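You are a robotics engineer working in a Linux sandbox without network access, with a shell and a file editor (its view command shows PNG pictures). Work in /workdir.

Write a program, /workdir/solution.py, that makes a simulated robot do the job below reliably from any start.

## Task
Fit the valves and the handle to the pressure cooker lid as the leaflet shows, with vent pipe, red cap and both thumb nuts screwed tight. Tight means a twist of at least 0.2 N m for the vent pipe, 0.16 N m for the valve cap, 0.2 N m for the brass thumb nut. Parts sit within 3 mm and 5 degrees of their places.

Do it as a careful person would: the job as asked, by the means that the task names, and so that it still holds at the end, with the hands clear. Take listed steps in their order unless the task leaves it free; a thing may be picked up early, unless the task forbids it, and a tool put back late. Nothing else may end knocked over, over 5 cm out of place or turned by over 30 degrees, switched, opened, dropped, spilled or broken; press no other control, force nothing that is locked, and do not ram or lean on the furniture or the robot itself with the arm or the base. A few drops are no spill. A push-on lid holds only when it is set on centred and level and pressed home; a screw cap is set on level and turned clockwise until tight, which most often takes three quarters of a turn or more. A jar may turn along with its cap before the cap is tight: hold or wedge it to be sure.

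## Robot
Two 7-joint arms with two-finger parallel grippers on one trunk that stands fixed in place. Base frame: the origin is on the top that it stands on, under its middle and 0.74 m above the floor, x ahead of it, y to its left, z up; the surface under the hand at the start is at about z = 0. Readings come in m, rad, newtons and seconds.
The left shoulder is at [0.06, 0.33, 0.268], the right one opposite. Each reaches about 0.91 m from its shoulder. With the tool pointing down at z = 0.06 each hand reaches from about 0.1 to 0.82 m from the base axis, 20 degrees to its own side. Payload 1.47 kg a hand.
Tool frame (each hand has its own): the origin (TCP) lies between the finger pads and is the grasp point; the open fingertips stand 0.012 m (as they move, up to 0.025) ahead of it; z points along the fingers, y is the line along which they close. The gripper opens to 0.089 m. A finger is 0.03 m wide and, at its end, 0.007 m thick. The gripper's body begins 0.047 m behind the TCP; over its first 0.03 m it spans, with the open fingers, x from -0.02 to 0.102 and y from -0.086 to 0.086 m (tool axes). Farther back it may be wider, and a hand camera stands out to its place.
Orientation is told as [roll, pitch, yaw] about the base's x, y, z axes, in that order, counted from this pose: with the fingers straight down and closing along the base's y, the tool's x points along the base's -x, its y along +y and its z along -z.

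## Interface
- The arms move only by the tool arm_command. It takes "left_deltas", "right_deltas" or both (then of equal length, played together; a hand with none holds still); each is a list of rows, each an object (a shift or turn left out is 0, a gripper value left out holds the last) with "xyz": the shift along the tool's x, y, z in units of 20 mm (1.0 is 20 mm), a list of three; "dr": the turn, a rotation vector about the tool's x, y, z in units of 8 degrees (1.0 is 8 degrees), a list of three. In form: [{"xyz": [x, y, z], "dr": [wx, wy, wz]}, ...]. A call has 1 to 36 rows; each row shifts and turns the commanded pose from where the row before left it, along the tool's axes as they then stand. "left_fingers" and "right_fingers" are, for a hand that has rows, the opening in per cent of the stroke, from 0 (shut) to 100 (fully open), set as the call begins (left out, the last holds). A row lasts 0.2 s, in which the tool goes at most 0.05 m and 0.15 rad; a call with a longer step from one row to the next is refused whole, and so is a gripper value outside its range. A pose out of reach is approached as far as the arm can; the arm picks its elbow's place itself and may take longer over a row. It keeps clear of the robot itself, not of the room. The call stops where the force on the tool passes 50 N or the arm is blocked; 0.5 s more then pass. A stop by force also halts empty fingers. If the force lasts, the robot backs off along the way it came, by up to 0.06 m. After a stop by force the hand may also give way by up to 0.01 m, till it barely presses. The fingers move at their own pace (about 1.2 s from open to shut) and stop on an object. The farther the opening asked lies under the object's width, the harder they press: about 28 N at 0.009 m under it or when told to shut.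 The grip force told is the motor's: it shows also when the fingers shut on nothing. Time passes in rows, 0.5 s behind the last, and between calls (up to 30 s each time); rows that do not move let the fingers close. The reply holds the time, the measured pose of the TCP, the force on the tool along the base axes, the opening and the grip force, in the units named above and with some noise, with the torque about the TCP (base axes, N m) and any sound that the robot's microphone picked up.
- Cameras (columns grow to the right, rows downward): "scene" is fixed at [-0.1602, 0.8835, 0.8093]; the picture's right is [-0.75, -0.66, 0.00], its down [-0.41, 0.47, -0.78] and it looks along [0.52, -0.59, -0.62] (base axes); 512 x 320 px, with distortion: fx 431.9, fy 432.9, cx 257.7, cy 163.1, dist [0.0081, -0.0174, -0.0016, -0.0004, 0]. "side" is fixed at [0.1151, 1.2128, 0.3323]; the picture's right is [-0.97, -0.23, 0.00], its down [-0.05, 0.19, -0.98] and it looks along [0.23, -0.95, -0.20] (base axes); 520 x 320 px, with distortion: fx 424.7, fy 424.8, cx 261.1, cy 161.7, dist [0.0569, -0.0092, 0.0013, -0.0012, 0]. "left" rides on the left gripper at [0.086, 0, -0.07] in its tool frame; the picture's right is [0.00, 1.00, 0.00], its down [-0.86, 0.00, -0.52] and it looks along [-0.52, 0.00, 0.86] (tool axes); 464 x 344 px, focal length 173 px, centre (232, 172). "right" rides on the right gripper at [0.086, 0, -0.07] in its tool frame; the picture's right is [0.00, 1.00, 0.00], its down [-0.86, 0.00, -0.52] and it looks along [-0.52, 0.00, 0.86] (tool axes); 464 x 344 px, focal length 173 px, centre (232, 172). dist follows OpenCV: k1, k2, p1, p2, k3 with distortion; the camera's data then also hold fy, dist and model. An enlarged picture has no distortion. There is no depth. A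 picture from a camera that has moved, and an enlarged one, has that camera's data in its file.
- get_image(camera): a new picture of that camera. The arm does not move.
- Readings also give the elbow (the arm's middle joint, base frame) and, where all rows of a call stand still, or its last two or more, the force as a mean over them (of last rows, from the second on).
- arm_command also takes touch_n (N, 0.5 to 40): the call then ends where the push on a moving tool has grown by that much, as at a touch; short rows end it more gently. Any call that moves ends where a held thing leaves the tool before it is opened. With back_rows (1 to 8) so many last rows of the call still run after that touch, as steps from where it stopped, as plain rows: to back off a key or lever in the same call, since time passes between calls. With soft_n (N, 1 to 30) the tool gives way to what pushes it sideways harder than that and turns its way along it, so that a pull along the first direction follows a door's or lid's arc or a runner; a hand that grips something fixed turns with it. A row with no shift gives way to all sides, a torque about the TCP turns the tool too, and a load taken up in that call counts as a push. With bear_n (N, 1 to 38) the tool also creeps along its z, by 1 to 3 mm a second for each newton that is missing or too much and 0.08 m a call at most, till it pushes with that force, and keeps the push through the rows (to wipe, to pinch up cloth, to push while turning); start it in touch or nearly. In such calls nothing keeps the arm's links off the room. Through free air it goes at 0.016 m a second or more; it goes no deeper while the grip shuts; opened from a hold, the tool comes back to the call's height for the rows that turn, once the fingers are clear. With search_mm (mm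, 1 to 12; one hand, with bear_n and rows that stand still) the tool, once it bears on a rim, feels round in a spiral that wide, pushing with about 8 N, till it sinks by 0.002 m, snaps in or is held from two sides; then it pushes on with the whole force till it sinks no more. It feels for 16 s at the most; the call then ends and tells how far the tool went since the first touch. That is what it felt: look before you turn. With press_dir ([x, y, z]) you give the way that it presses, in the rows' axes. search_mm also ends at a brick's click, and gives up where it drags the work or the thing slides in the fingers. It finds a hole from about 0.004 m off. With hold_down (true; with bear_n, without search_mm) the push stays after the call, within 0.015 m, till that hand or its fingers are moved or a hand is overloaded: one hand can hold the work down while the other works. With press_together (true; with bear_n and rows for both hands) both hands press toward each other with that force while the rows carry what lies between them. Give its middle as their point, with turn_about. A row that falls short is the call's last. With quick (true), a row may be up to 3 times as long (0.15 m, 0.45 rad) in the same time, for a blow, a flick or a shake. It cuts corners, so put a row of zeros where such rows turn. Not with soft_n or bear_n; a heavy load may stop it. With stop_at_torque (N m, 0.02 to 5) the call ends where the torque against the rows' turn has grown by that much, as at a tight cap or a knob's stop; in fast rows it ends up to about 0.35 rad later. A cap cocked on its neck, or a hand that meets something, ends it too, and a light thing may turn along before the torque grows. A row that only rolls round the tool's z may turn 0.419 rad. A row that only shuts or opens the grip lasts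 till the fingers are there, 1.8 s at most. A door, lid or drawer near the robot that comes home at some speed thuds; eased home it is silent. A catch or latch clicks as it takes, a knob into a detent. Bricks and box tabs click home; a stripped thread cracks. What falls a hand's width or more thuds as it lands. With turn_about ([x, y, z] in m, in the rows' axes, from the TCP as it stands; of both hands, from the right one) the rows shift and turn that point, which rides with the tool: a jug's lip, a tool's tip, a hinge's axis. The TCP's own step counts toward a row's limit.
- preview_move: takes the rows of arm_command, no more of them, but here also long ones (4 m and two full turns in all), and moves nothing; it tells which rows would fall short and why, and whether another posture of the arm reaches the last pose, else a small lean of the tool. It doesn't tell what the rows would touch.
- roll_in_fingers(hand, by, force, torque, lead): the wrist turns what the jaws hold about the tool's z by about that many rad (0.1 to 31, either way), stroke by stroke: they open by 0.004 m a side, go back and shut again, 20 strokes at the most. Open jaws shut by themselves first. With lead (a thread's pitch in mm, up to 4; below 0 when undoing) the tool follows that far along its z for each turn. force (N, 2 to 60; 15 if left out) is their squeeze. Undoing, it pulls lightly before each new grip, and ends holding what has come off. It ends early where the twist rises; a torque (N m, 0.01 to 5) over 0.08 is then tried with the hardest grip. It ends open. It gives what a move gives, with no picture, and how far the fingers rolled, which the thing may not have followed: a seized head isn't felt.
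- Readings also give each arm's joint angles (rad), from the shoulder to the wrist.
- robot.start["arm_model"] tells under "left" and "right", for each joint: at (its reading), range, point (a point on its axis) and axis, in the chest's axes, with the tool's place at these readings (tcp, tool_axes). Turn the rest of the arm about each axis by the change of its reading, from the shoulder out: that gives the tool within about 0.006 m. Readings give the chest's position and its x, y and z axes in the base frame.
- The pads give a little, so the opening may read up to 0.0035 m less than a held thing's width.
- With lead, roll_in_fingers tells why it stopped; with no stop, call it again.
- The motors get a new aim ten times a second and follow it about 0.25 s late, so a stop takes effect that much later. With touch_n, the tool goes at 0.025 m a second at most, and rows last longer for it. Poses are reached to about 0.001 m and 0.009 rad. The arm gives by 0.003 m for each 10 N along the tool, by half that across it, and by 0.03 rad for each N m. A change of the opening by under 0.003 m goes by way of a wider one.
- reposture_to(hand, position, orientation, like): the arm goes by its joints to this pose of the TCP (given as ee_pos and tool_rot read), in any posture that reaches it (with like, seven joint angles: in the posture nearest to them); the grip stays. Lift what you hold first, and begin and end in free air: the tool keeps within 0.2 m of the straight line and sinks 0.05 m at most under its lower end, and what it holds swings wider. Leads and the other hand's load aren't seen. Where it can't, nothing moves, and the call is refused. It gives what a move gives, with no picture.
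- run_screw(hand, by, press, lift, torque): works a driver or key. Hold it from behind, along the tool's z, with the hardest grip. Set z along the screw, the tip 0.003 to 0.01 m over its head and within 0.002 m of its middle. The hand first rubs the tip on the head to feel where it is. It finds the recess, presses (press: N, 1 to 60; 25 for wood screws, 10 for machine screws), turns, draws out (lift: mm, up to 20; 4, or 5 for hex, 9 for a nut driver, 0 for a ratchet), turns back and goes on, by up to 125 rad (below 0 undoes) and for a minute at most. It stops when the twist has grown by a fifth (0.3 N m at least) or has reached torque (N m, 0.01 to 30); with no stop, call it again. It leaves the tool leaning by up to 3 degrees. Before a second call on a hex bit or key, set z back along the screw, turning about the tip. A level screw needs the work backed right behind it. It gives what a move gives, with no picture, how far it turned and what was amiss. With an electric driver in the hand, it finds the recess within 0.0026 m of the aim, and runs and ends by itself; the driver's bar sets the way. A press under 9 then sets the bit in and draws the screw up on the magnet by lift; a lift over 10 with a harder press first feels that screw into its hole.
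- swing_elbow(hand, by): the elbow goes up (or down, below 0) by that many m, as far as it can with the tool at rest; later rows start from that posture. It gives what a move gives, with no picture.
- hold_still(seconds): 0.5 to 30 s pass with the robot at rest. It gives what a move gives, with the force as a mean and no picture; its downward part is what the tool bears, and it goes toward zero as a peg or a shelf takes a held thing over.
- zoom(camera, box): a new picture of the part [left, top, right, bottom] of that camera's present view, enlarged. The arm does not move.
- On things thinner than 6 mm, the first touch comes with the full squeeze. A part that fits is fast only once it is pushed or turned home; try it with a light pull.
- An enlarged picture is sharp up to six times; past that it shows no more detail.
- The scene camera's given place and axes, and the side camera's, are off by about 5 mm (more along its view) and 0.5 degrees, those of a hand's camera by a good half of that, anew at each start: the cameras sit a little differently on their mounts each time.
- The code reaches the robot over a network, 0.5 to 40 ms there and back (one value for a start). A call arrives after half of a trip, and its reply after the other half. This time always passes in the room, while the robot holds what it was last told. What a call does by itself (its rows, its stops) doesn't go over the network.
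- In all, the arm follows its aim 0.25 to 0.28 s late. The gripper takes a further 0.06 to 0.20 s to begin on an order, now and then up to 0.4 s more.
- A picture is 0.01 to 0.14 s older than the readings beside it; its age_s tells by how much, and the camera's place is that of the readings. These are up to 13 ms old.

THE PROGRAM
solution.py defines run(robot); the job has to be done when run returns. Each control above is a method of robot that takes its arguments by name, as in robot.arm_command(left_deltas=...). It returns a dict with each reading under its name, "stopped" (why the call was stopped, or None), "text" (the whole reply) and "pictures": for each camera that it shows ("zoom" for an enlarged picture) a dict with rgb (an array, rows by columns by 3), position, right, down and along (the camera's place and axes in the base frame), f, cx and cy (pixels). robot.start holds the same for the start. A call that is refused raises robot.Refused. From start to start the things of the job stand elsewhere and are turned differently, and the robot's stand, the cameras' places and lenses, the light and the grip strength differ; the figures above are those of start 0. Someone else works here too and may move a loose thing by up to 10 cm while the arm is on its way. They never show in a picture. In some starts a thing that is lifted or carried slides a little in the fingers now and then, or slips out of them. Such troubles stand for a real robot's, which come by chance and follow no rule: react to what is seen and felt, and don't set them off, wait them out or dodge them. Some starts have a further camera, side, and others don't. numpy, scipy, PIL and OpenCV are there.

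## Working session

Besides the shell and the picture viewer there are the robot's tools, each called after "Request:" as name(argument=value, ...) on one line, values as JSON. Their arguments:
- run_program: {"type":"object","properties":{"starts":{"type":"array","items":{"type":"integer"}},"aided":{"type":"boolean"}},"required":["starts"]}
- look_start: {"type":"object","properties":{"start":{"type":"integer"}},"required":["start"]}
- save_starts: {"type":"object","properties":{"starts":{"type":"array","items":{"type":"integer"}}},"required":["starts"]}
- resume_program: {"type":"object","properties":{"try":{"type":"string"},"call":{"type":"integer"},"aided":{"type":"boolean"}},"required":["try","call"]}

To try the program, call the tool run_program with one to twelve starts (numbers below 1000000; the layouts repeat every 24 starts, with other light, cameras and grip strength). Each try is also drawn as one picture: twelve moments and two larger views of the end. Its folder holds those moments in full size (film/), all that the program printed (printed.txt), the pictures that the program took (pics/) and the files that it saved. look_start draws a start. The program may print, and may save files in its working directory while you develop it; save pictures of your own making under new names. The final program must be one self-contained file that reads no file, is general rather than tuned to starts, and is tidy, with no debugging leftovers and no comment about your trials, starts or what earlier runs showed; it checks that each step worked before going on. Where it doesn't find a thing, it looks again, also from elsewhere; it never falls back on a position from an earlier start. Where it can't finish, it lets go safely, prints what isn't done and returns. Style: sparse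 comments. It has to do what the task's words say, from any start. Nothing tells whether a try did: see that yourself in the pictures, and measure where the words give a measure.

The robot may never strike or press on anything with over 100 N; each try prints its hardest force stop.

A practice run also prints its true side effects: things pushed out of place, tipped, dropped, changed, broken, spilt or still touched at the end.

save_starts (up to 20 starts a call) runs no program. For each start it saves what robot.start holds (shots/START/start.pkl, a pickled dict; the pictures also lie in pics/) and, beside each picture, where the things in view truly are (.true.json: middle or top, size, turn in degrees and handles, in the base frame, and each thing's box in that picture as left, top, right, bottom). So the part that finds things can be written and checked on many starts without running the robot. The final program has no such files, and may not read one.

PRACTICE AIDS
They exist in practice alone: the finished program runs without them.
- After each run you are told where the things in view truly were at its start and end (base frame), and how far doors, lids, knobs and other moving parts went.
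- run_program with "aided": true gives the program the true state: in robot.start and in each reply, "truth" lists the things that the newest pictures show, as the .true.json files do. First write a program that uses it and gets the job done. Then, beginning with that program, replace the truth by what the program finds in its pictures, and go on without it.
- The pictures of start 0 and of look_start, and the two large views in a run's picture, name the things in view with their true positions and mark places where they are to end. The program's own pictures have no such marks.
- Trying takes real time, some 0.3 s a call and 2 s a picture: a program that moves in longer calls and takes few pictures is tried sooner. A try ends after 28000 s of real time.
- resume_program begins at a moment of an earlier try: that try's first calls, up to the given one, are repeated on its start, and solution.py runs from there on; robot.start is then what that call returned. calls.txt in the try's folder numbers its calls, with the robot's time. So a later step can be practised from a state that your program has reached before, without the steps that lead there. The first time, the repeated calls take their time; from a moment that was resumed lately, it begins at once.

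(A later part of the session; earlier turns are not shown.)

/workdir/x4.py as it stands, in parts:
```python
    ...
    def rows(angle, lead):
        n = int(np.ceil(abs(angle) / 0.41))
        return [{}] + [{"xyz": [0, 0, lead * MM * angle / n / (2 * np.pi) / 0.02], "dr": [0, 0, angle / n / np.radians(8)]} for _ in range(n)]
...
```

Request:
run_program(starts=[9,2,5], aided=true)

```text
start 9: the program ran to its end; ended at 95 s after 101 calls; force stops 0; side effects: none; picture: runs/019_start9/film.png
truly, at the start (base frame, m): cooker lid middle [0.416, -0.148, 0.03], turned 131.0 degrees; fibre washer middle [0.551, -0.418, 0.018], turned -73.0 degrees; pressure weight middle [0.633, -0.211, 0.019], turned 58.0 degrees; valve plunger middle [0.688, -0.288, 0.011], turned 75.0 degrees; lid handle middle [0.174, 0.03, 0.025], turned -49.0 degrees; vent pipe middle [0.617, -0.284, 0.02], turned -123.0 degrees; valve cap middle [0.26, -0.338, 0.016], turned -121.0 degrees; brass thumb nut middle [0.32, 0.109, 0.008], turned 58.0 degrees; brass thumb nut middle [0.15, -0.071, 0.008], turned 165.0 degrees; valve parts board middle [0.537, -0.47, 0.01], turned -73.0 degrees; leaflet middle [0.632, 0.042, 0.133], turned -47.0 degrees
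truly, at the end (base frame, m): cooker lid middle [0.416, -0.148, 0.03], turned 131.0 degrees; fibre washer middle [0.551, -0.418, 0.018], turned -73.0 degrees; pressure weight middle [0.633, -0.211, 0.019], turned 58.0 degrees; valve plunger middle [0.688, -0.288, 0.011], turned 75.0 degrees; lid handle middle [0.174, 0.03, 0.025], turned -49.0 degrees; vent pipe middle [0.617, -0.284, 0.02], turned -123.0 degrees; valve cap middle [0.26, -0.338, 0.016], turned -121.0 degrees; brass thumb nut middle [0.32, 0.109, 0.008], turned 58.0 degrees; brass thumb nut middle [0.15, -0.071, 0.008], turned 165.0 degrees; valve parts board middle [0.537, -0.47, 0.01], turned -73.0 degrees; leaflet middle [0.632, 0.042, 0.133], turned -47.0 degrees

start 2: the program ran to its end; ended at 85 s after 88 calls; force stops 0; side effects: none; picture: runs/019_start2/film.png
truly, at the start (base frame, m): cooker lid middle [0.388, -0.136, 0.03], turned 131.0 degrees; fibre washer middle [0.536, -0.401, 0.018], turned -47.0 degrees; pressure weight middle [0.684, -0.399, 0.019], turned -72.0 degrees; valve plunger middle [0.637, -0.506, 0.011], turned -51.0 degrees; lid handle middle [0.164, 0.057, 0.025], turned 122.0 degrees; vent pipe middle [0.604, -0.312, 0.02], turned -118.0 degrees; valve cap middle [0.348, -0.401, 0.016], turned -19.0 degrees; brass thumb nut middle [0.142, -0.067, 0.008], turned 15.0 degrees; brass thumb nut middle [0.196, -0.229, 0.008], turned 2.0 degrees; leaflet middle [0.586, 0.099, 0.133], turned -45.0 degrees; valve parts board middle [0.547, -0.453, 0.01], turned -47.0 degrees
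truly, at the end (base frame, m): cooker lid middle [0.388, -0.136, 0.03], turned 131.0 degrees; fibre washer middle [0.536, -0.401, 0.018], turned -47.0 degrees; pressure weight middle [0.684, -0.399, 0.019], turned -72.0 degrees; valve plunger middle [0.637, -0.506, 0.011], turned -51.0 degrees; lid handle middle [0.164, 0.057, 0.025], turned 122.0 degrees; vent pipe middle [0.604, -0.312, 0.02], turned -118.0 degrees; valve cap middle [0.348, -0.401, 0.016], turned -19.0 degrees; brass thumb nut middle [0.142, -0.067, 0.008], turned 15.0 degrees; brass thumb nut middle [0.196, -0.229, 0.008], turned 2.0 degrees; valve parts board middle [0.547, -0.453, 0.01], turned -47.0 degrees; leaflet middle [0.586, 0.099, 0.133], turned -45.0 degrees

start 5: the program ran to its end; ended at 87 s after 91 calls; force stops 0; side effects: none; picture: runs/019_start5/film.png
truly, at the start (base frame, m): cooker lid middle [0.346, 0.112, 0.03], turned 37.0 degrees; fibre washer middle [0.143, -0.115, 0.018], turned -139.0 degrees; pressure weight middle [0.225, -0.092, 0.019], turned -167.0 degrees; valve plunger middle [0.262, -0.131, 0.011], turned 112.0 degrees; lid handle middle [0.591, 0.345, 0.025], turned -72.0 degrees; vent pipe middle [0.088, 0.048, 0.02], turned 153.0 degrees; valve cap middle [0.024, -0.212, 0.014], turned -49.0 degrees; brass thumb nut middle [0.556, 0.208, 0.008], turned -102.0 degrees; brass thumb nut middle [0.171, 0.325, 0.008], turned 125.0 degrees; leaflet middle [0.637, -0.031, 0.133], turned -135.0 degrees; valve parts board middle [0.091, -0.123, 0.01], turned -139.0 degrees
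truly, at the end (base frame, m): cooker lid middle [0.346, 0.112, 0.03], turned 37.0 degrees; fibre washer middle [0.143, -0.115, 0.018], turned -139.0 degrees; pressure weight middle [0.225, -0.092, 0.019], turned -167.0 degrees; valve plunger middle [0.262, -0.131, 0.011], turned 112.0 degrees; lid handle middle [0.591, 0.345, 0.025], turned -72.0 degrees; vent pipe middle [0.088, 0.048, 0.02], turned 153.0 degrees; valve cap middle [0.024, -0.212, 0.014], turned -49.0 degrees; brass thumb nut middle [0.556, 0.208, 0.008], turned -102.0 degrees; brass thumb nut middle [0.171, 0.325, 0.008], turned 125.0 degrees; valve parts board middle [0.091, -0.123, 0.01], turned -139.0 degrees; leaflet middle [0.637, -0.031, 0.133], turned -135.0 degrees
```

```bash
cd /workdir; for s in 9 2 5; do echo "-- $s"; grep -E "parked|PREVIEW|BOUND|MINE|no |fail|Error" runs/019_start$s/log.txt | grep -v REFUSED| cut -c1-150; done
```

```text
-- 9
parked -100
PREVIEW z=0.1 yaw=0 lean=0 d=0.185 the arm would meet the other arm camera=58 other=9
   BOUND d=0.180 camera=53 other=4
PREVIEW z=0.1 yaw=45 lean=0 d=0.185 the arm would meet the other arm camera=28 other=9
   BOUND d=0.180 camera=23 other=4
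PREVIEW z=0.1 yaw=90 lean=0 d=0.185 the arm would meet the other arm other=9
   BOUND d=0.180 other=4
PREVIEW z=0.1 yaw=135 lean=0 d=0.185 the arm would meet the other arm other=9
   BOUND d=0.180 other=4
PREVIEW z=0.1 yaw=180 lean=0 d=0.185 the arm would meet the other arm other=9
   BOUND d=0.180 other=4
PREVIEW z=0.1 yaw=225 lean=0 d=0.185 the arm would meet the other arm box=59 other=9
   BOUND d=0.180 box=54 other=4
no course 270
no course 315
PREVIEW z=0.075 yaw=40 lean=0.4 d=0.130 the arm would meet the other arm camera=7 knuckle=59 other=35
   BOUND d=0.130 camera=7 knuckle=59 other=35
PREVIEW z=0.075 yaw=130 lean=0.4 d=0.120 the arm would meet the robot's body knuckle=30 other=51
   BOUND d=0.115 knuckle=25 other=46
PREVIEW z=0.075 yaw=220 lean=0.4 d=0.100 the arm would meet the robot's body wrist=54 box=12 knuckle=31 other=16
   BOUND d=0.100 wrist=54 box=12 knuckle=31 other=16
no course 310
-- 2
parked -40
PREVIEW z=0.1 yaw=0 lean=0 d=0.175 the arm would meet the other arm camera=49 other=9
   BOUND d=0.170 camera=44 other=4
PREVIEW z=0.1 yaw=45 lean=0 d=0.170 the arm would meet the other arm camera=13 other=4
   BOUND d=0.170 camera=13 other=4
PREVIEW z=0.1 yaw=90 lean=0 d=0.185 the arm would meet the other arm other=19
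   BOUND d=0.180 other=14
PREVIEW z=0.1 yaw=135 lean=0 d=0.185 the arm would meet the other arm other=19
   BOUND d=0.185 other=19
PREVIEW z=0.1 yaw=180 lean=0 d=0.175 the arm would meet the other arm other=5
   MINE stops at d=0.170 box=58 other=1
PREVIEW z=0.1 yaw=225 lean=0 d=0.170 the arm would meet the other arm box=44 other=-5
   MINE stops at d=0.180 box=54 other=2
no course 270
no course 315
PREVIEW z=0.075 yaw=40 lean=0.4 d=0.125 the arm would meet the other arm camera=2 knuckle=55 other=16
   MINE stops at d=0.125 camera=2 knuckle=55 other=16
PREVIEW z=0.075 yaw=130 lean=0.4 d=0.120 the arm would meet the other arm knuckle=30 other=26
   BOUND d=0.115 knuckle=25 other=21
PREVIEW z=0.075 yaw=220 lean=0.4 d=0.100 the arm would meet the other arm wrist=54 box=12 knuckle=31 other=-7
   MINE stops at d=0.115 box=27 knuckle=45 other=1
no course 310
-- 5
parked 60
PREVIEW z=0.1 yaw=0 lean=0 d=0.180 the arm would meet the other arm camera=53 other=9
   BOUND d=0.180 camera=53 other=9
no course 45
no course 90
PREVIEW z=0.1 yaw=135 lean=0 d=0.180 the arm would meet the other arm box=54 other=-1
   MINE stops at d=0.180 box=54 other=-1
PREVIEW z=0.1 yaw=180 lean=0 d=0.180 the arm would meet the other arm other=9
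   BOUND d=0.180 other=9
PREVIEW z=0.1 yaw=225 lean=0 d=0.190 the arm would meet the other arm other=19
   BOUND d=0.190 other=19
PREVIEW z=0.1 yaw=270 lean=0 d=0.180 the arm would meet the other arm other=9
   BOUND d=0.180 other=9
PREVIEW z=0.1 yaw=315 lean=0 d=0.185 the arm would meet the other arm camera=28 other=14
   BOUND d=0.180 camera=23 other=9
no course 40
PREVIEW z=0.075 yaw=130 lean=0.4 d=0.100 the arm would meet the other arm wrist=54 box=13 knuckle=27 other=-8
   MINE stops at d=0.115 box=28 knuckle=41 other=0
PREVIEW z=0.075 yaw=220 lean=0.4 d=0.120 the arm would meet the other arm knuckle=31 other=25
   BOUND d=0.115 knuckle=26 other=20
PREVIEW z=0.075 yaw=310 lean=0.4 d=0.125 the arm would meet the other arm camera=5 knuckle=51 other=15
   BOUND d=0.125 camera=5 knuckle=51 other=15
```

```bash
cd /workdir
cat src/c_view.py; grep -E "^ +\[(69[0-9])\]|truth" runs/017_start9/log.txt | awk '/\[690\]/,/\[699\] SLID/' | cut -c1-140
```

```text
# ---------------------------------------------------------------- pictures

RESTING = np.array([5 * MM, 5 * MM, 0, 0, 0, 0.1])
LOOSE = np.array([5 * MM, 5 * MM, 4 * MM, 0.1, 0.1, 0.1])


class View:
    """A picture with its camera; mount is the camera's error in its own axes."""

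    def __init__(self, picture, mount=Pose()):
        self.rgb = picture["rgb"]
        self.size = np.array(self.rgb.shape[1::-1])
        self.f = np.array([picture["f"], picture.get("fy", picture["f"])])
        self.centre = np.array([picture["cx"], picture["cy"]]) - 0.5
        self.dist = np.array(picture.get("dist", np.zeros(5)))
        axes = np.c_[picture["right"], picture["down"], picture["along"]]
        self.told = Pose(picture["position"], Rotation.from_matrix(axes).as_matrix())
        self.pose = self.told @ mount
        self.log = np.log(self.rgb.astype(np.float32) + 20)
        self.smooth = cv2.GaussianBlur(self.log, (0, 0), 1.0)
        self.blind = np.zeros(self.rgb.shape[:2], np.uint8)
        self.edge_maps = cache(self.edge_maps)

    def bend(self, xy):
        r2 = np.minimum((xy ** 2).sum(-1, keepdims=True), 1)
        return 1 + r2 * (self.dist[0] + r2 * self.dist[1])

    def depth(self, P):
        return (P - self.pose.p) @ self.pose.axis

    def pixel(self, P):
        d = (P - self.pose.p) @ self.pose.R
        xy = d[..., :2] / np.maximum(d[..., 2:], 1e-6)
        return self.centre + self.f * xy * self.bend(xy)

    def on_level(self, uv, z):
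        xy = (np.asarray(uv) - self.centre) / self.f
        xy = xy / self.bend(xy)
        ray = np.concatenate([xy, np.ones_like(xy[..., :1])], -1) @ self.pose.R.T
        return self.pose.p + ray * (z - self.pose.p[2]) / np.minimum(ray[..., 2:], -1e-3)

    def shows(self, uv, border=0):
        i = np.clip(uv, 0, self.size - 1).round().astype(int)
        within = ((uv >= border) & (uv <= self.size - 1 - border)).all(-1)
        return within & (self.blind[i[..., 1], i[..., 0]] == 0)

    def cover(self, balls):
        """A mask of the pixels that balls hide."""
        mask = np.zeros_like(self.blind)
        balls = balls[self.depth(balls[:, :3]) > 1.1 * balls[:, 3]]
        ray = balls[:, :3] - self.pose.p
        u = unit(np.cross(ray, self.pose.R[:, 0] + 0.01))
        v = unit(np.cross(ray, u))
        ring = circle(1.08, 0, count=10)[0]
        rims = balls[:, None, :3] + balls[:, None, 3:] * (ring[:, :1] * u[:, None] + ring[:, 1:2] * v[:, None])
        for rim in np.clip(self.pixel(rims), -1e4, 1e4):
            cv2.fillConvexPoly(mask, rim.round().astype(np.int32), 1)
        return mask

    def silhouette(self, pieces, pose):
        mask = np.zeros_like(self.blind)
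        for piece in pieces:
            points = pose(piece)
            points = points[self.depth(points) > 0.01]
            if len(points) > 2:
                hull = cv2.convexHull(np.clip(self.pixel(points), -1e4, 1e4).round().astype(np.int32))
                cv2.fillConvexPoly(mask, hull, 1)
        return mask > 0

    def sample(self, image, uv):
        uv = np.clip(uv, -1e4, 1e4).astype(np.float32)
        grid = uv if uv.ndim == 3 else uv[None]
        values = cv2.remap(image, grid[..., 0], grid[..., 1], cv2.INTER_LINEAR, borderMode=cv2.BORDER_REPLICATE)
        return values if uv.ndim == 3 else values[0]

    def outline(self, shape, pose):
        """A shape's edges in the world and in the picture, with their normals there."""
        P, T = shape.contour(pose.inverse()(self.pose.p))
        P = pose(P)
        uv = self.pixel(P)
        t = unit(self.pixel(P + 1e-4 * T @ pose.R.T) - uv)
        return P, uv, np.c_[-t[:, 1], t[:, 0]]

    def nearest_edges(self, uv, normal, reach):
        offsets = np.arange(-reach - 1, reach + 1.1, 0.5)
        values = self.sample(self.smooth, uv[:, None] + offsets[:, None] * normal[:, None])
        slope = np.linalg.norm(values[:, 2:] - values[:, :-2], axis=2)
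        before, here, after = slope[:, :-2], slope[:, 1:-1], slope[:, 2:]
        offsets = offsets[2:-2]
        merit = np.sqrt(here) * ((here >= before) & (here >= after)) * np.exp(-0.5 * (offsets / reach) ** 2)
        pick = np.arange(len(uv)), merit.argmax(1)
        bow = np.minimum(before[pick] - 2 * here[pick] + after[pick], -1e-6)
        found = merit[pick] > 0
        shift = offsets[pick[1]] + found * 0.25 * (before[pick] - after[pick]) / bow
        return shift, found * np.clip((here[pick] - 0.015) / 0.06, 0, 1)

    def edge_terms(self, shape, pose, reach):
        """For each edge point: where it is, its error in pixels, the error's gradient and a weight."""
        P, uv, normal = self.outline(shape, pose)
        shown = self.shows(uv, 2)
        if shown.sum() < 8:
            return np.zeros((0, 3)), np.zeros(0), np.zeros((0, 3)), np.zeros(0)
        P, uv, normal = P[shown], uv[shown], normal[shown]
        shift, strength = self.nearest_edges(uv, normal, reach)
        gradient = np.stack([((self.pixel(P + d) - uv) * normal).sum(1) for d in np.eye(3) * 1e-5], 1) / 1e-5
        return P, shift, gradient, strength

    def support(self, shape, pose):
        """The share of a shape's edges that the picture bears out, and their length in the picture."""
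        P, shift, _, strength = self.edge_terms(shape, pose, 2)
        if len(P) < 0.5 * len(self.outline(shape, pose)[0]) or not len(P):
            return 0.0
        return float((strength * np.exp(-0.5 * (shift / 1.6) ** 2)).mean())

    def edge_maps(self, step):
        """Edge strength in eight directions, at one pixel in step."""
        small = cv2.resize(cv2.GaussianBlur(self.log, (0, 0), 0.5 * step), None, fx=1 / step, fy=1 / step,
                           interpolation=cv2.INTER_AREA)
        gx, gy = cv2.Sobel(small, -1, 1, 0) / 8, cv2.Sobel(small, -1, 0, 1) / 8
        along = [np.linalg.norm(gx * np.cos(a) + gy * np.sin(a), axis=2) for a in np.arange(8) * np.pi / 8]
        maps = [np.tanh(np.maximum(along[k] - along[k - 4], 0) / 0.07) for k in range(8)]
        return np.array([m - 0.6 * cv2.blur(m, (9, 9)) for m in maps], np.float32)


def solve_weighted(J, error, weight, prior, x, reach):
    """A robust least-squares step from x, drawn toward zero by prior."""
    step = np.zeros(len(x))
    for _ in range(4):
        w = weight / (1 + ((error - J @ step) / max(0.7, reach / 3)) ** 2)
        step = np.linalg.solve(J.T @ (w[:, None] * J) + np.diag(prior), J.T @ (w * error) - prior * x)
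    return step


def refine(views, shape, pose, slack, axes=np.eye(3), reaches=(8, 5, 3, 2, 2)):
    """Fits a pose to the edges. slack: how far it may shift along and turn about axes."""
    x, start, pivot = np.zeros(6), pose, pose(shape.middle)
    prior = 1 / np.maximum(slack, 1e-5) ** 2
    for reach in reaches:
        P, shift, gradient, strength = (np.concatenate(a) for a in
                                        zip(*[v.edge_terms(shape, pose, reach) for v in views]))
        if len(P) < 8:
            break
        J = np.c_[gradient @ axes, np.cross(P - pose(shape.middle), gradient) @ axes]
        x += solve_weighted(J, shift, strength * 40 / len(P), prior, x, reach)
        R = turn(axes @ x[3:]) @ start.R
        pose = Pose(pivot + axes @ x[:3] - R @ shape.middle, R)
    return pose


def locate(view, shape, pose, within):
    """Looks for a shape near a pose, resting in the same way; also tells how well it fits."""
    pose = refine([view], shape, slide(view, shape, [pose], within, 1)[0], RESTING)
    return pose, view.support(shape, pose)


def triangulate(views, shape, pose, within):
    """The pose near a given one, at any height and tilt, that fits several views."""
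    middle = pose(shape.middle)
    rays = [unit(slide(view, shape, [pose], within, 1)[0](shape.middle) - view.pose.p) for view in views]
    across = [np.eye(3) - np.outer(ray, ray) for ray in rays]
    shift = np.linalg.solve(sum(across) + 0.002 * np.eye(3), sum(a @ (v.pose.p - middle) for a, v in zip(across, views)))
    return refine(views, shape, pose.shifted(shift), LOOSE)


def slide(view, shape, guesses, within, keep=3):
    """Slides each guessed pose over the picture, by up to within (m); the best few, at their own heights."""
    scale = view.f[0] / view.depth(guesses[0](shape.middle))
    step = int(np.clip(round(scale * min(shape.reach, 0.02) / 25), 1, 3))
    span = int(np.clip(within * scale / step, 2, view.size[0] / step))
    maps = np.pad(view.edge_maps(step), ((0, 0), (2 * span, 2 * span), (2 * span, 2 * span)))
    rated = []
    for guess in guesses:
        _, uv, normal = view.outline(shape, guess)
        cells = ((uv + 0.5) / step - 0.5).round().astype(int) + span
        bins = (np.arctan2(normal[:, 1], normal[:, 0]) * 8 / np.pi).round().astype(int) % 8
        total = np.zeros((2 * span + 1, 2 * span + 1), np.float32)
        for (u, v), k in zip(cells, bins):
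            if 0 <= u < maps.shape[2] - 2 * span and 0 <= v < maps.shape[1] - 2 * span:
                total += maps[k, v:v + 2 * span + 1, u:u + 2 * span + 1]
        _, best, _, at = cv2.minMaxLoc(total)
        middle = guess(shape.middle)
        moved = view.on_level(view.pixel(middle) + (np.array(at) - span) * step, middle[2])
        rated.append((best / (len(uv) + 20), guess.shifted(moved - middle)))
    return [pose for _, pose in sorted(rated, key=lambda r: -r[0])[:keep]]

   [690] t=1624 l arm_comma {} p=[351.09  63.63  90.68] w=41.8 F=[-0.5, 0.3, 0.0] M=[-0.06, -0.03, -0.01]
   [691] t=1625 l arm_comma {'touch_n': 4} p=[351.89  63.93  76.98] w=41.8 F=[0.4, -0.3, -1.0] M=[-0.03, -0.02, -0.03]
   [692] t=1626 l arm_comma {} p=[351.29  63.43  79.08] w=41.8 F=[0.3, 0.1, -0.2] M=[0.01, -0.01, 0.01]
      truth {' plunger': ([303, -20, 50], 0)}
   [693] t=1627 l arm_comma {'left_fingers': 0.0} p=[351.69  63.43  79.28] w=24.7 F=[0.6, 0.6, -0.3] M=[0.02, -0.02, 0.02]
 [695] load support=0.79 free=[0 1] d=[-0.26 -0.04  0.  ] tilt=[-0.  0.  0.]
      truth {'oker lid': ([374, -14, 73], 17), 'e washer': ([364, -88, 64], 17), ' plunger': ([303, -17, 105], 17), 'd handle': ([404, 1, 10
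   [696] t=1629 l arm_comma {} p=[351.96  64.18 150.28] w=25.1 F=[1.2, -2.4, -8.0] M=[0.02, -0.06, -0.03]
      truth {'oker lid': ([378, -20, 54], 9), 'e washer': ([367, -94, 52], 9), ' plunger': ([305, -19, 80], 9), 'd handle': ([406, -2, 85], 
   [697] t=1631 l reposture {} p=[353.16  63.68 121.08] w=25.1 F=[-1.8, 2.5, -6.9] M=[0.16, 0.01, -0.07]
 [699] mark stud 2 support=0.44 d=[  5.96 -11.02   0.  ]
 [699] align d=[  5.96 -11.02  -0.  ] turn=0.0 p=[384.11 -36.73   0.  ] yaw=128.68
 [699] load support=0.44 free=[0 1] d=[ 2.67 -0.28  0.  ] tilt=[-0.  0.  0.]
 [699] load support=0.58 free=[0 1 2 4] d=[-0.99 -0.12  5.25] tilt=[ 0.   -0.03 -0.  ]
 [699] SLID shift=2.69 tilt=0.03
```

```bash
cd /workdir; cat > t4.py <<'E'
exec(open('/workdir/dev.py').read())
def calls(path):
    out=[]; f=open(path+'/calls.pkl','rb')
    while True:
        try: out.append(pickle.load(f))
        except Exception: return out
if __name__=='__main__':
  for p in sorted(glob.glob('/workdir/runs/018_start*'))[:]:
    C=calls(p); prev=None; rows=[]
    for n,s,c,a,r in C:
        if c=='reposture_to':
            if prev and prev[3]>0: rows.append(prev)
            prev=[s,np.array(r[s+'_joint angles']),None,0,np.array(r[s+'_elbow']),0]
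        elif c=='arm_command' and prev and prev[0]==s and 'stop_at_torque' not in a:
            prev[2]=np.array(r[s+'_joint angles']); prev[3]+=1; prev[5]=np.linalg.norm((np.array(r[s+'_elbow'])-prev[4])[:2])
        elif c=='roll_in_fingers' or 'stop_at_torque' in a:
            if prev and prev[3]>0: rows.append(prev)
            prev=None
    for s,q0,q1,k,_,e in rows:
        if k>2: print(p[-2:],s[0],k,'q1 %.2f q2 %.2f q4 %.2f q7 %.2f  q3 %.2f -> %.2f  q7 %.2f elbow %.0f'%(q0[0],q0[1],q0[3],q0[6],q0[2],q1[2],q1[6],e*1000))
E
python3 t4.py | head -70
```

```text
10 r 7 q1 1.42 q2 0.19 q4 2.11 q7 -0.49  q3 0.03 -> 0.07  q7 -0.49 elbow 6
10 r 9 q1 0.52 q2 -0.13 q4 2.43 q7 1.34  q3 -0.01 -> 0.04  q7 1.43 elbow 2
10 r 4 q1 1.08 q2 0.23 q4 2.15 q7 0.10  q3 0.04 -> 0.07  q7 0.10 elbow 9
10 r 7 q1 1.10 q2 0.30 q4 1.96 q7 0.08  q3 0.02 -> 0.05  q7 0.07 elbow 3
10 r 6 q1 0.52 q2 -0.13 q4 2.44 q7 1.35  q3 -0.02 -> -0.03  q7 1.24 elbow 8
10 l 12 q1 1.40 q2 0.55 q4 1.66 q7 0.07  q3 -0.02 -> -0.00  q7 0.07 elbow 10
11 r 7 q1 1.30 q2 -0.19 q4 2.56 q7 -0.97  q3 0.06 -> 0.08  q7 -1.00 elbow 5
11 r 7 q1 0.57 q2 -0.13 q4 2.43 q7 1.35  q3 -0.08 -> -0.07  q7 1.31 elbow 7
11 l 5 q1 1.45 q2 0.48 q4 1.77 q7 0.07  q3 -0.06 -> -0.04  q7 0.08 elbow 4
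11 l 6 q1 0.92 q2 0.82 q4 1.16 q7 0.09  q3 -0.01 -> -0.01  q7 0.09 elbow 4
11 l 5 q1 0.96 q2 -0.10 q4 2.57 q7 0.77  q3 0.09 -> 0.10  q7 0.77 elbow 2
11 l 6 q1 0.92 q2 0.23 q4 2.08 q7 -0.39  q3 0.04 -> 0.04  q7 -0.39 elbow 21
t2 r 6 q1 1.16 q2 -0.08 q4 2.44 q7 -0.84  q3 0.15 -> 0.17  q7 -0.84 elbow 2
t2 r 10 q1 1.19 q2 -0.09 q4 2.46 q7 -0.93  q3 0.14 -> 0.16  q7 -0.94 elbow 3
t2 r 10 q1 0.61 q2 -0.07 q4 2.37 q7 1.40  q3 -0.06 -> -0.03  q7 1.41 elbow 10
t2 l 7 q1 1.17 q2 -0.01 q4 2.46 q7 0.05  q3 0.20 -> 0.22  q7 0.05 elbow 4
t2 l 7 q1 1.33 q2 0.49 q4 1.75 q7 0.02  q3 -0.00 -> 0.02  q7 0.03 elbow 4
t2 l 3 q1 0.89 q2 0.19 q4 2.14 q7 0.07  q3 0.02 -> 0.03  q7 0.07 elbow 24
t4 r 7 q1 1.23 q2 0.01 q4 2.35 q7 -0.20  q3 0.13 -> 0.06  q7 -0.20 elbow 2
t4 r 19 q1 0.33 q2 -0.28 q4 2.58 q7 1.07  q3 0.01 -> -0.03  q7 0.93 elbow 1
t4 l 6 q1 1.58 q2 0.15 q4 2.27 q7 0.26  q3 -0.01 -> 0.02  q7 0.26 elbow 1
t4 l 4 q1 1.33 q2 0.05 q4 2.40 q7 -0.09  q3 -0.10 -> -0.07  q7 -0.08 elbow 2
t4 r 6 q1 0.76 q2 -0.02 q4 2.47 q7 -0.17  q3 0.12 -> 0.02  q7 -0.16 elbow 1
t4 r 3 q1 0.15 q2 -0.09 q4 2.47 q7 0.12  q3 -0.01 -> -0.01  q7 0.12 elbow 29
t4 l 11 q1 1.26 q2 0.01 q4 2.43 q7 -0.08  q3 -0.03 -> 0.00  q7 -0.07 elbow 4
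t4 l 5 q1 1.05 q2 0.39 q4 1.85 q7 0.04  q3 0.02 -> 0.02  q7 0.06 elbow 14
t6 r 6 q1 1.12 q2 -0.04 q4 2.40 q7 0.28  q3 0.09 -> 0.11  q7 0.27 elbow 2
t8 r 5 q1 1.31 q2 -0.12 q4 2.48 q7 1.55  q3 -0.04 -> -0.01  q7 1.56 elbow 2
t8 r 9 q1 0.64 q2 -0.02 q4 2.31 q7 1.30  q3 -0.07 -> -0.05  q7 1.33 elbow 9
t9 r 5 q1 1.09 q2 -0.22 q4 2.67 q7 -1.23  q3 -0.04 -> 0.01  q7 -1.24 elbow 5
t9 r 7 q1 1.04 q2 -0.22 q4 2.67 q7 -1.23  q3 0.02 -> 0.15  q7 -1.27 elbow 8
t9 r 4 q1 1.04 q2 -0.21 q4 2.66 q7 -1.23  q3 0.02 -> 0.16  q7 -1.25 elbow 10
t9 r 7 q1 1.02 q2 -0.12 q4 2.56 q7 -1.39  q3 0.04 -> 0.06  q7 -1.40 elbow 4
t9 r 5 q1 1.00 q2 -0.04 q4 2.46 q7 -1.56  q3 0.05 -> 0.08  q7 -1.55 elbow 2
t9 r 5 q1 0.98 q2 -0.04 q4 2.46 q7 -1.54  q3 0.08 -> 0.11  q7 -1.55 elbow 5
t9 r 6 q1 0.96 q2 -0.03 q4 2.45 q7 -1.54  q3 0.11 -> 0.02  q7 -1.54 elbow 2
```

```bash
cd /workdir; ls; wc -l src/*.py
```

```text
a.txt
b.txt
base.py
build.py
cand0.pkl
cand1.pkl
dev.py
fits.py
fix2.pkl
hooks.py
k_job_old.py
kin.py
lg.sh
m.png
m2.png
ma.png
mb.png
meas.py
meas2.py
meas3.py
mont.py
mount2.pkl
pics
runs
sh.pkl
shots
show.py
solution.py
src
start0
t.py
t1.py
t2.py
t3.py
t4.py
t_route.py
v0.py
x1.py
x2.py
x3.py
x4.py
   85 src/a_geom.py
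  182 src/b_shapes.py
  186 src/c_view.py
   88 src/d_table.py
  120 src/e_body.py
  111 src/f_room.py
  285 src/g_arm.py
  115 src/h_grasp.py
  105 src/i_sight.py
  192 src/j_find.py
  188 src/k_scout.py
  295 src/l_job.py
 1952 total
```

```bash
cd /workdir; cat src/a_geom.py src/b_shapes.py
```

```text
"""Fits washer, vent pipe, plunger, cap, handle, thumb nuts and weight to the pressure cooker lid."""
from collections import Counter, namedtuple
from functools import cache
from itertools import product

import cv2
import numpy as np
from scipy.optimize import least_squares
from scipy.spatial.distance import cdist
from scipy.spatial.transform import Rotation

MM = 0.001
UP = np.array([0.0, 0.0, 1.0])
TOOL_DOWN = np.diag([-1.0, 1.0, -1.0])


class Failed(Exception):
    """A step did not work."""


def unit(v):
    return v / np.maximum(np.linalg.norm(v, axis=-1, keepdims=True), 1e-12)


def wrap(angle):
    return (angle + np.pi) % (2 * np.pi) - np.pi


def turn(vector):
    return cv2.Rodrigues(np.array(vector, float))[0]


def turn_of(matrix):
    return Rotation.from_matrix(matrix).as_rotvec()


def about_z(angle):
    return turn([0, 0, angle])


def about_y(angle):
    return turn([0, angle, 0])


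def heading(v):
    return np.arctan2(v[1], v[0])


def angle_between(a, b):
    return np.arccos(np.clip(unit(a) @ unit(b), -1, 1))


class Pose:
    def __init__(self, p=(0, 0, 0), R=np.eye(3)):
        self.p, self.R = np.array(p, float), np.array(R, float)

    def __matmul__(self, other):
        return Pose(self(other.p), self.R @ other.R)

    def __call__(self, points):
        return np.asarray(points) @ self.R.T + self.p

    def inverse(self):
        return Pose(-self.R.T @ self.p, self.R.T)

    def shifted(self, by):
        return Pose(self.p + by, self.R)

    @property
    def axis(self):
        return self.R[:, 2]


def aligning(a, b):
    """The shortest turn that takes direction a to direction b."""
    return turn(unit(np.cross(a, b)) * angle_between(a, b))


def tool_pose(p, yaw):
    return Pose(p, about_z(yaw) @ TOOL_DOWN)


def yaw_of(tool):
    return heading(tool.R[:, 1]) - np.pi / 2


# ---------------------------------------------------------------- shapes (sizes in mm)

def circle(r, z, x=0.0, y=0.0, count=48):
    a = np.linspace(0, 2 * np.pi, count, endpoint=False)
    return (np.c_[x + r * np.cos(a), y + r * np.sin(a), np.full(count, z)],
            np.c_[-np.sin(a), np.cos(a), np.zeros(count)])


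def line(a, b, spacing):
    count = max(2, int(np.linalg.norm(b - a) / spacing))
    t = (np.arange(count)[:, None] + 0.5) / count
    return a + t * (b - a), np.tile(unit(b - a), (count, 1))


def gap_of(excess):
    """Signed distance to a solid from how far a point lies beyond each of its faces."""
    return np.linalg.norm(np.maximum(excess, 0), axis=-1) + np.minimum(excess.max(-1), 0)


class Shape:
    def contour(self, eye):
        """Points and tangents of the edges that show from eye."""
        P, T = (np.vstack(x) for x in zip(*self.edges(eye)))
        steps = np.geomspace(0.5 * MM, 2 * self.reach, 24)[:, None, None]
        shown = ~self.inside(P + steps * unit(eye - P)).any(0)
        return P[shown], T[shown]

    def inside(self, P):
        return self.distance(P) < -0.1 * MM


class Round(Shape):
    """A turned part: (radius, height) from foot to top, which of these show as rims, and its bores."""

    def __init__(self, profile, rims, bores=()):
        self.profile = np.array(profile, float) * MM
        self.rims = [self.profile[i] for i in rims]
        self.bores = [np.array(b) * MM for b in bores]
        self.radius, self.height = self.profile.max(0)
        self.middle = UP * self.height / 2
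        self.reach = np.hypot(self.radius, self.height / 2)
        self.corners = np.vstack([circle(r, z, count=12)[0] for r, z in self.profile])
        self.walls = [(a, b) for a, b in zip(self.profile, self.profile[1:]) if b[1] > a[1]]
        self.pieces = [np.vstack([circle(*a)[0], circle(*b)[0]]) for a, b in self.walls]

    def inside(self, P):
        r = np.interp(P[..., 2], self.profile[:, 1], self.profile[:, 0])
        return (np.abs(P[..., 2] - self.height / 2) < self.height / 2 - 0.1 * MM) & (
            np.hypot(P[..., 0], P[..., 1]) < r - 0.1 * MM)

    def distance(self, P):
        r, z = np.hypot(P[..., 0], P[..., 1]), P[..., 2]
        return np.min([gap_of(np.stack([r - max(a[0], b[0]), a[1] - z, z - b[1]], -1))
                       for a, b in self.walls], axis=0)

    def edges(self, eye):
        spacing = self.radius / 8
        rims = self.rims + [(r, z) for r, z in self.bores if (eye[2] > z) == (z > 0)]
        out = [circle(r, z, count=max(10, int(2 * np.pi * r / spacing))) for r, z in rims]
        for (r0, z0), (r1, z1) in self.walls:
            c = (r0 + (r1 - r0) / (z1 - z0) * (eye[2] - z0)) / (np.hypot(*eye[:2]) + 1e-9)
            if z1 - z0 > 3.5 * MM and abs(c) < 1:
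                for a in heading(eye) + np.arccos(c) * np.array([-1, 1]):
                    d = np.array([np.cos(a), np.sin(a), 0])
                    out.append(line(r0 * d + z0 * UP, r1 * d + z1 * UP, spacing))
        return out

    def lowest(self, R):
        return (self.profile[:, 1] * R[2, 2] - self.profile[:, 0] * np.hypot(*R[2, :2])).min()


class Blocks(Shape):
    """A part made of boxes (x0, x1, y0, y1, z0, z1, rounding of the corners) and its holes (r, z, x, y)."""

    def __init__(self, boxes, holes=()):
        boxes = np.array(boxes, float) * MM
        self.low, self.high, self.rounding = boxes[:, 0:6:2], boxes[:, 1:6:2], boxes[:, 6]
        self.holes = [np.array(h) * MM for h in holes]
        self.middle = (self.low.min(0) + self.high.max(0)) / 2
        self.height = self.high[:, 2].max()
        self.reach = np.linalg.norm(self.high.max(0) - self.middle)
        self.corners = np.array([np.where([i & 1, i & 2, i & 4], b, a)
                                 for a, b in zip(self.low, self.high) for i in range(8)])
        self.pieces = self.corners.reshape(-1, 8, 3)

    def distance(self, P):
        P = P[..., None, :]
        return gap_of(np.maximum(self.low - P, P - self.high)).min(-1)

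    def edges(self, eye):
        out = [circle(*hole, count=20) for hole in self.holes if (eye[2] > hole[1]) == (hole[1] > 0)]
        for low, high, rounding in zip(self.low, self.high, self.rounding):
            for k, i, j in (0, 1, 2), (1, 2, 0), (2, 0, 1):
                for si, sj in (0, 0), (0, 1), (1, 0), (1, 1):
                    a, b = low.copy(), high.copy()
                    a[i] = b[i] = (low, high)[si][i]
                    a[j] = b[j] = (low, high)[sj][j]
                    a[k], b[k] = a[k] + rounding, b[k] - rounding
                    outline = ((eye[i] > a[i]) == si) != ((eye[j] > a[j]) == sj)
                    if outline and b[k] - a[k] > 5 * MM:
                        P, T = line(a, b, self.reach / 35)
                        alone = (gap_of(np.maximum(self.low - P[:, None], P[:, None] - self.high)) < 1e-4).sum(1) < 2
                        out.append((P[alone], T[alone]))
        return out

    def lowest(self, R):
        return (self.corners @ R[2]).min()


class Easel(Shape):
    """A sheet that leans back on its stand."""

    def __init__(self, half_width, half_depth, top):
        self.sheet = np.array([[-half_width, -half_depth, 0], [half_width, -half_depth, 0],
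                               [half_width, *top], [-half_width, *top]]) * MM
        self.pieces = [np.vstack([self.sheet, self.sheet[:2] * [1, -1, 1]])]
        self.middle = self.sheet.mean(0)
        self.reach = np.linalg.norm(self.sheet[0] - self.middle)
        self.normal = unit(np.cross(self.sheet[1] - self.sheet[0], self.sheet[3] - self.sheet[0]))

    def distance(self, P):
        return np.max([np.abs(P[..., 0]) - self.sheet[1, 0], (P - self.middle) @ self.normal,
                       P[..., 1] + self.sheet[0, 1], P[..., 2] - self.sheet[2, 2]], axis=0)

    def edges(self, eye):
        return [line(a, b, 6 * MM) for a, b in zip(self.sheet, np.roll(self.sheet, 1, 0))]


class Assembly(Shape):
    """Shapes at their poses; only those in drawn count for the edges."""

    def __init__(self, members, drawn=None):
        self.members, self.drawn = members, drawn or members
        self.middle = np.mean([pose(shape.middle) for shape, pose in self.drawn], axis=0)
        self.reach = max(np.linalg.norm(pose(shape.middle) - self.middle) + shape.reach for shape, pose in members)

    def inside(self, P):
        return np.any([shape.inside(pose.inverse()(P)) for shape, pose in self.members], axis=0)

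    def edges(self, eye):
        return [(pose(P), T @ pose.R.T) for shape, pose in self.drawn for P, T in shape.edges(pose.inverse()(eye))]


SHAPES = {
    "washer": Round([(12.9, 0), (12.9, 0.6), (12.9, 3.8)], [1, 2], [(5.3, 3.8), (5.3, 0)]),
    "vent pipe": Round([(13.3, 0), (13.3, 14), (3.55, 14.6), (3.55, 35.2), (1.8, 39.3)], [0, 1, 2, 4], [(5, 0)]),
    "plunger": Round([(3.9, 0), (3.9, 11.4), (6.4, 11.4), (6.4, 21.2), (5.2, 22.9)], [0, 2, 3, 4]),
    "cap": Round([(13.7, 0), (13.7, 26.2), (13.2, 29.4), (5, 31)], [0, 1, 2], [(8.5, 0)]),
    "handle": Blocks([(41, 104, -15, 15, 0, 6, 7), (-104, -41, -15, 15, 0, 6, 7),
                      (41, 50, -11, 11, 6, 39, 2), (-50, -41, -11, 11, 6, 39, 2),
                      (-50, 50, -11.2, 11.2, 39, 49.2, 4)],
                     [(4, z, x, 0) for x in (-85.5, 85.5) for z in (0, 6)]),
    "nut": Round([(12.6, 0), (12.6, 2), (12.6, 14.9)], [1, 2], [(3.9, 14.9), (3.9, 0)]),
    "weight": Round([(15.9, 0), (15.9, 19), (15.7, 21.4), (7.3, 21.4), (10.7, 34), (8.9, 37.3)],
                    [0, 2, 3, 4, 5], [(4, 0)]),
}
LID = Round([(152, 0), (152, 13), (142, 14), (142, 22), (120, 36.5)], [1])
STUB = Round([(4.85, 0), (4.85, 0.8), (4.85, 8.2), (3.9, 8.2), (3.9, 10.9)], [1, 2, 4])
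SEAT = Round([(8, 0), (8, 0.4), (7.8, 13.1)], [1, 2], [(4.5, 13.1)])
STUD = Round([(3, 0), (3, 22), (2, 23.5)], [2])
ON_LID = {name: (shape, Pose([x * MM, y * MM, LID.height])) for name, shape, x, y in [
    ("stub", STUB, -50, 55), ("seat", SEAT, 50, 55), ("stud 1", STUD, -85.5, -35), ("stud 2", STUD, 85.5, -35)]}
BOARD = Blocks([(-75, 75, -55, 55, 0, 8, 1), (-49.5, -40.5, 6, 50, 8, 16, 1), (37, 53, 20, 36, 8, 20, 8)])
LEAFLET = Easel(210, 97, (50, 265))
WASHER_ON_BOARD = np.array([-45, 28, 16]) * MM


# marks: what is looked at to aim. Heights of the part's foot above the lid: where it meets its fitting, where it has
# entered, where it sits before any screwing, and where it ends.
Step = namedtuple("Step", "name kind marks spot meets enters sits rise pitch")
STEPS = [Step(name, kind, marks, np.array(spot) * MM, *np.array(heights) * MM, pitch)
         for name, kind, marks, spot, heights, pitch in [
    ("washer", "washer", ["stub"], (-50, 55), (10.9, 6.5, 1.5, 0), 0),
    ("vent pipe", "vent pipe", ["washer"], (-50, 55), (10.9, 9.3, 7.5, 3), 1.5),
    ("plunger", "plunger", ["seat"], (50, 55), (13.1, 9, 1.6, 1.6), 0),
    ("cap", "cap", ["seat"], (50, 55), (24.5, 10, 6, 1), 1.5),
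    ("handle", "handle", ["vent pipe", "cap"], (0, -35), (23.5, 12, 0, 0), 0),
    ("first thumb nut", "nut", ["stud 1"], (-85.5, -35), (23.5, 18, 13, 6.7), 1.0),
    ("second thumb nut", "nut", ["stud 2"], (85.5, -35), (23.5, 18, 13, 6.7), 1.0),
    ("weight", "weight", ["vent pipe"], (-50, 55), (42.3, 34, 25.3, 25.3), 0)]]
TWIST = 0.3
```

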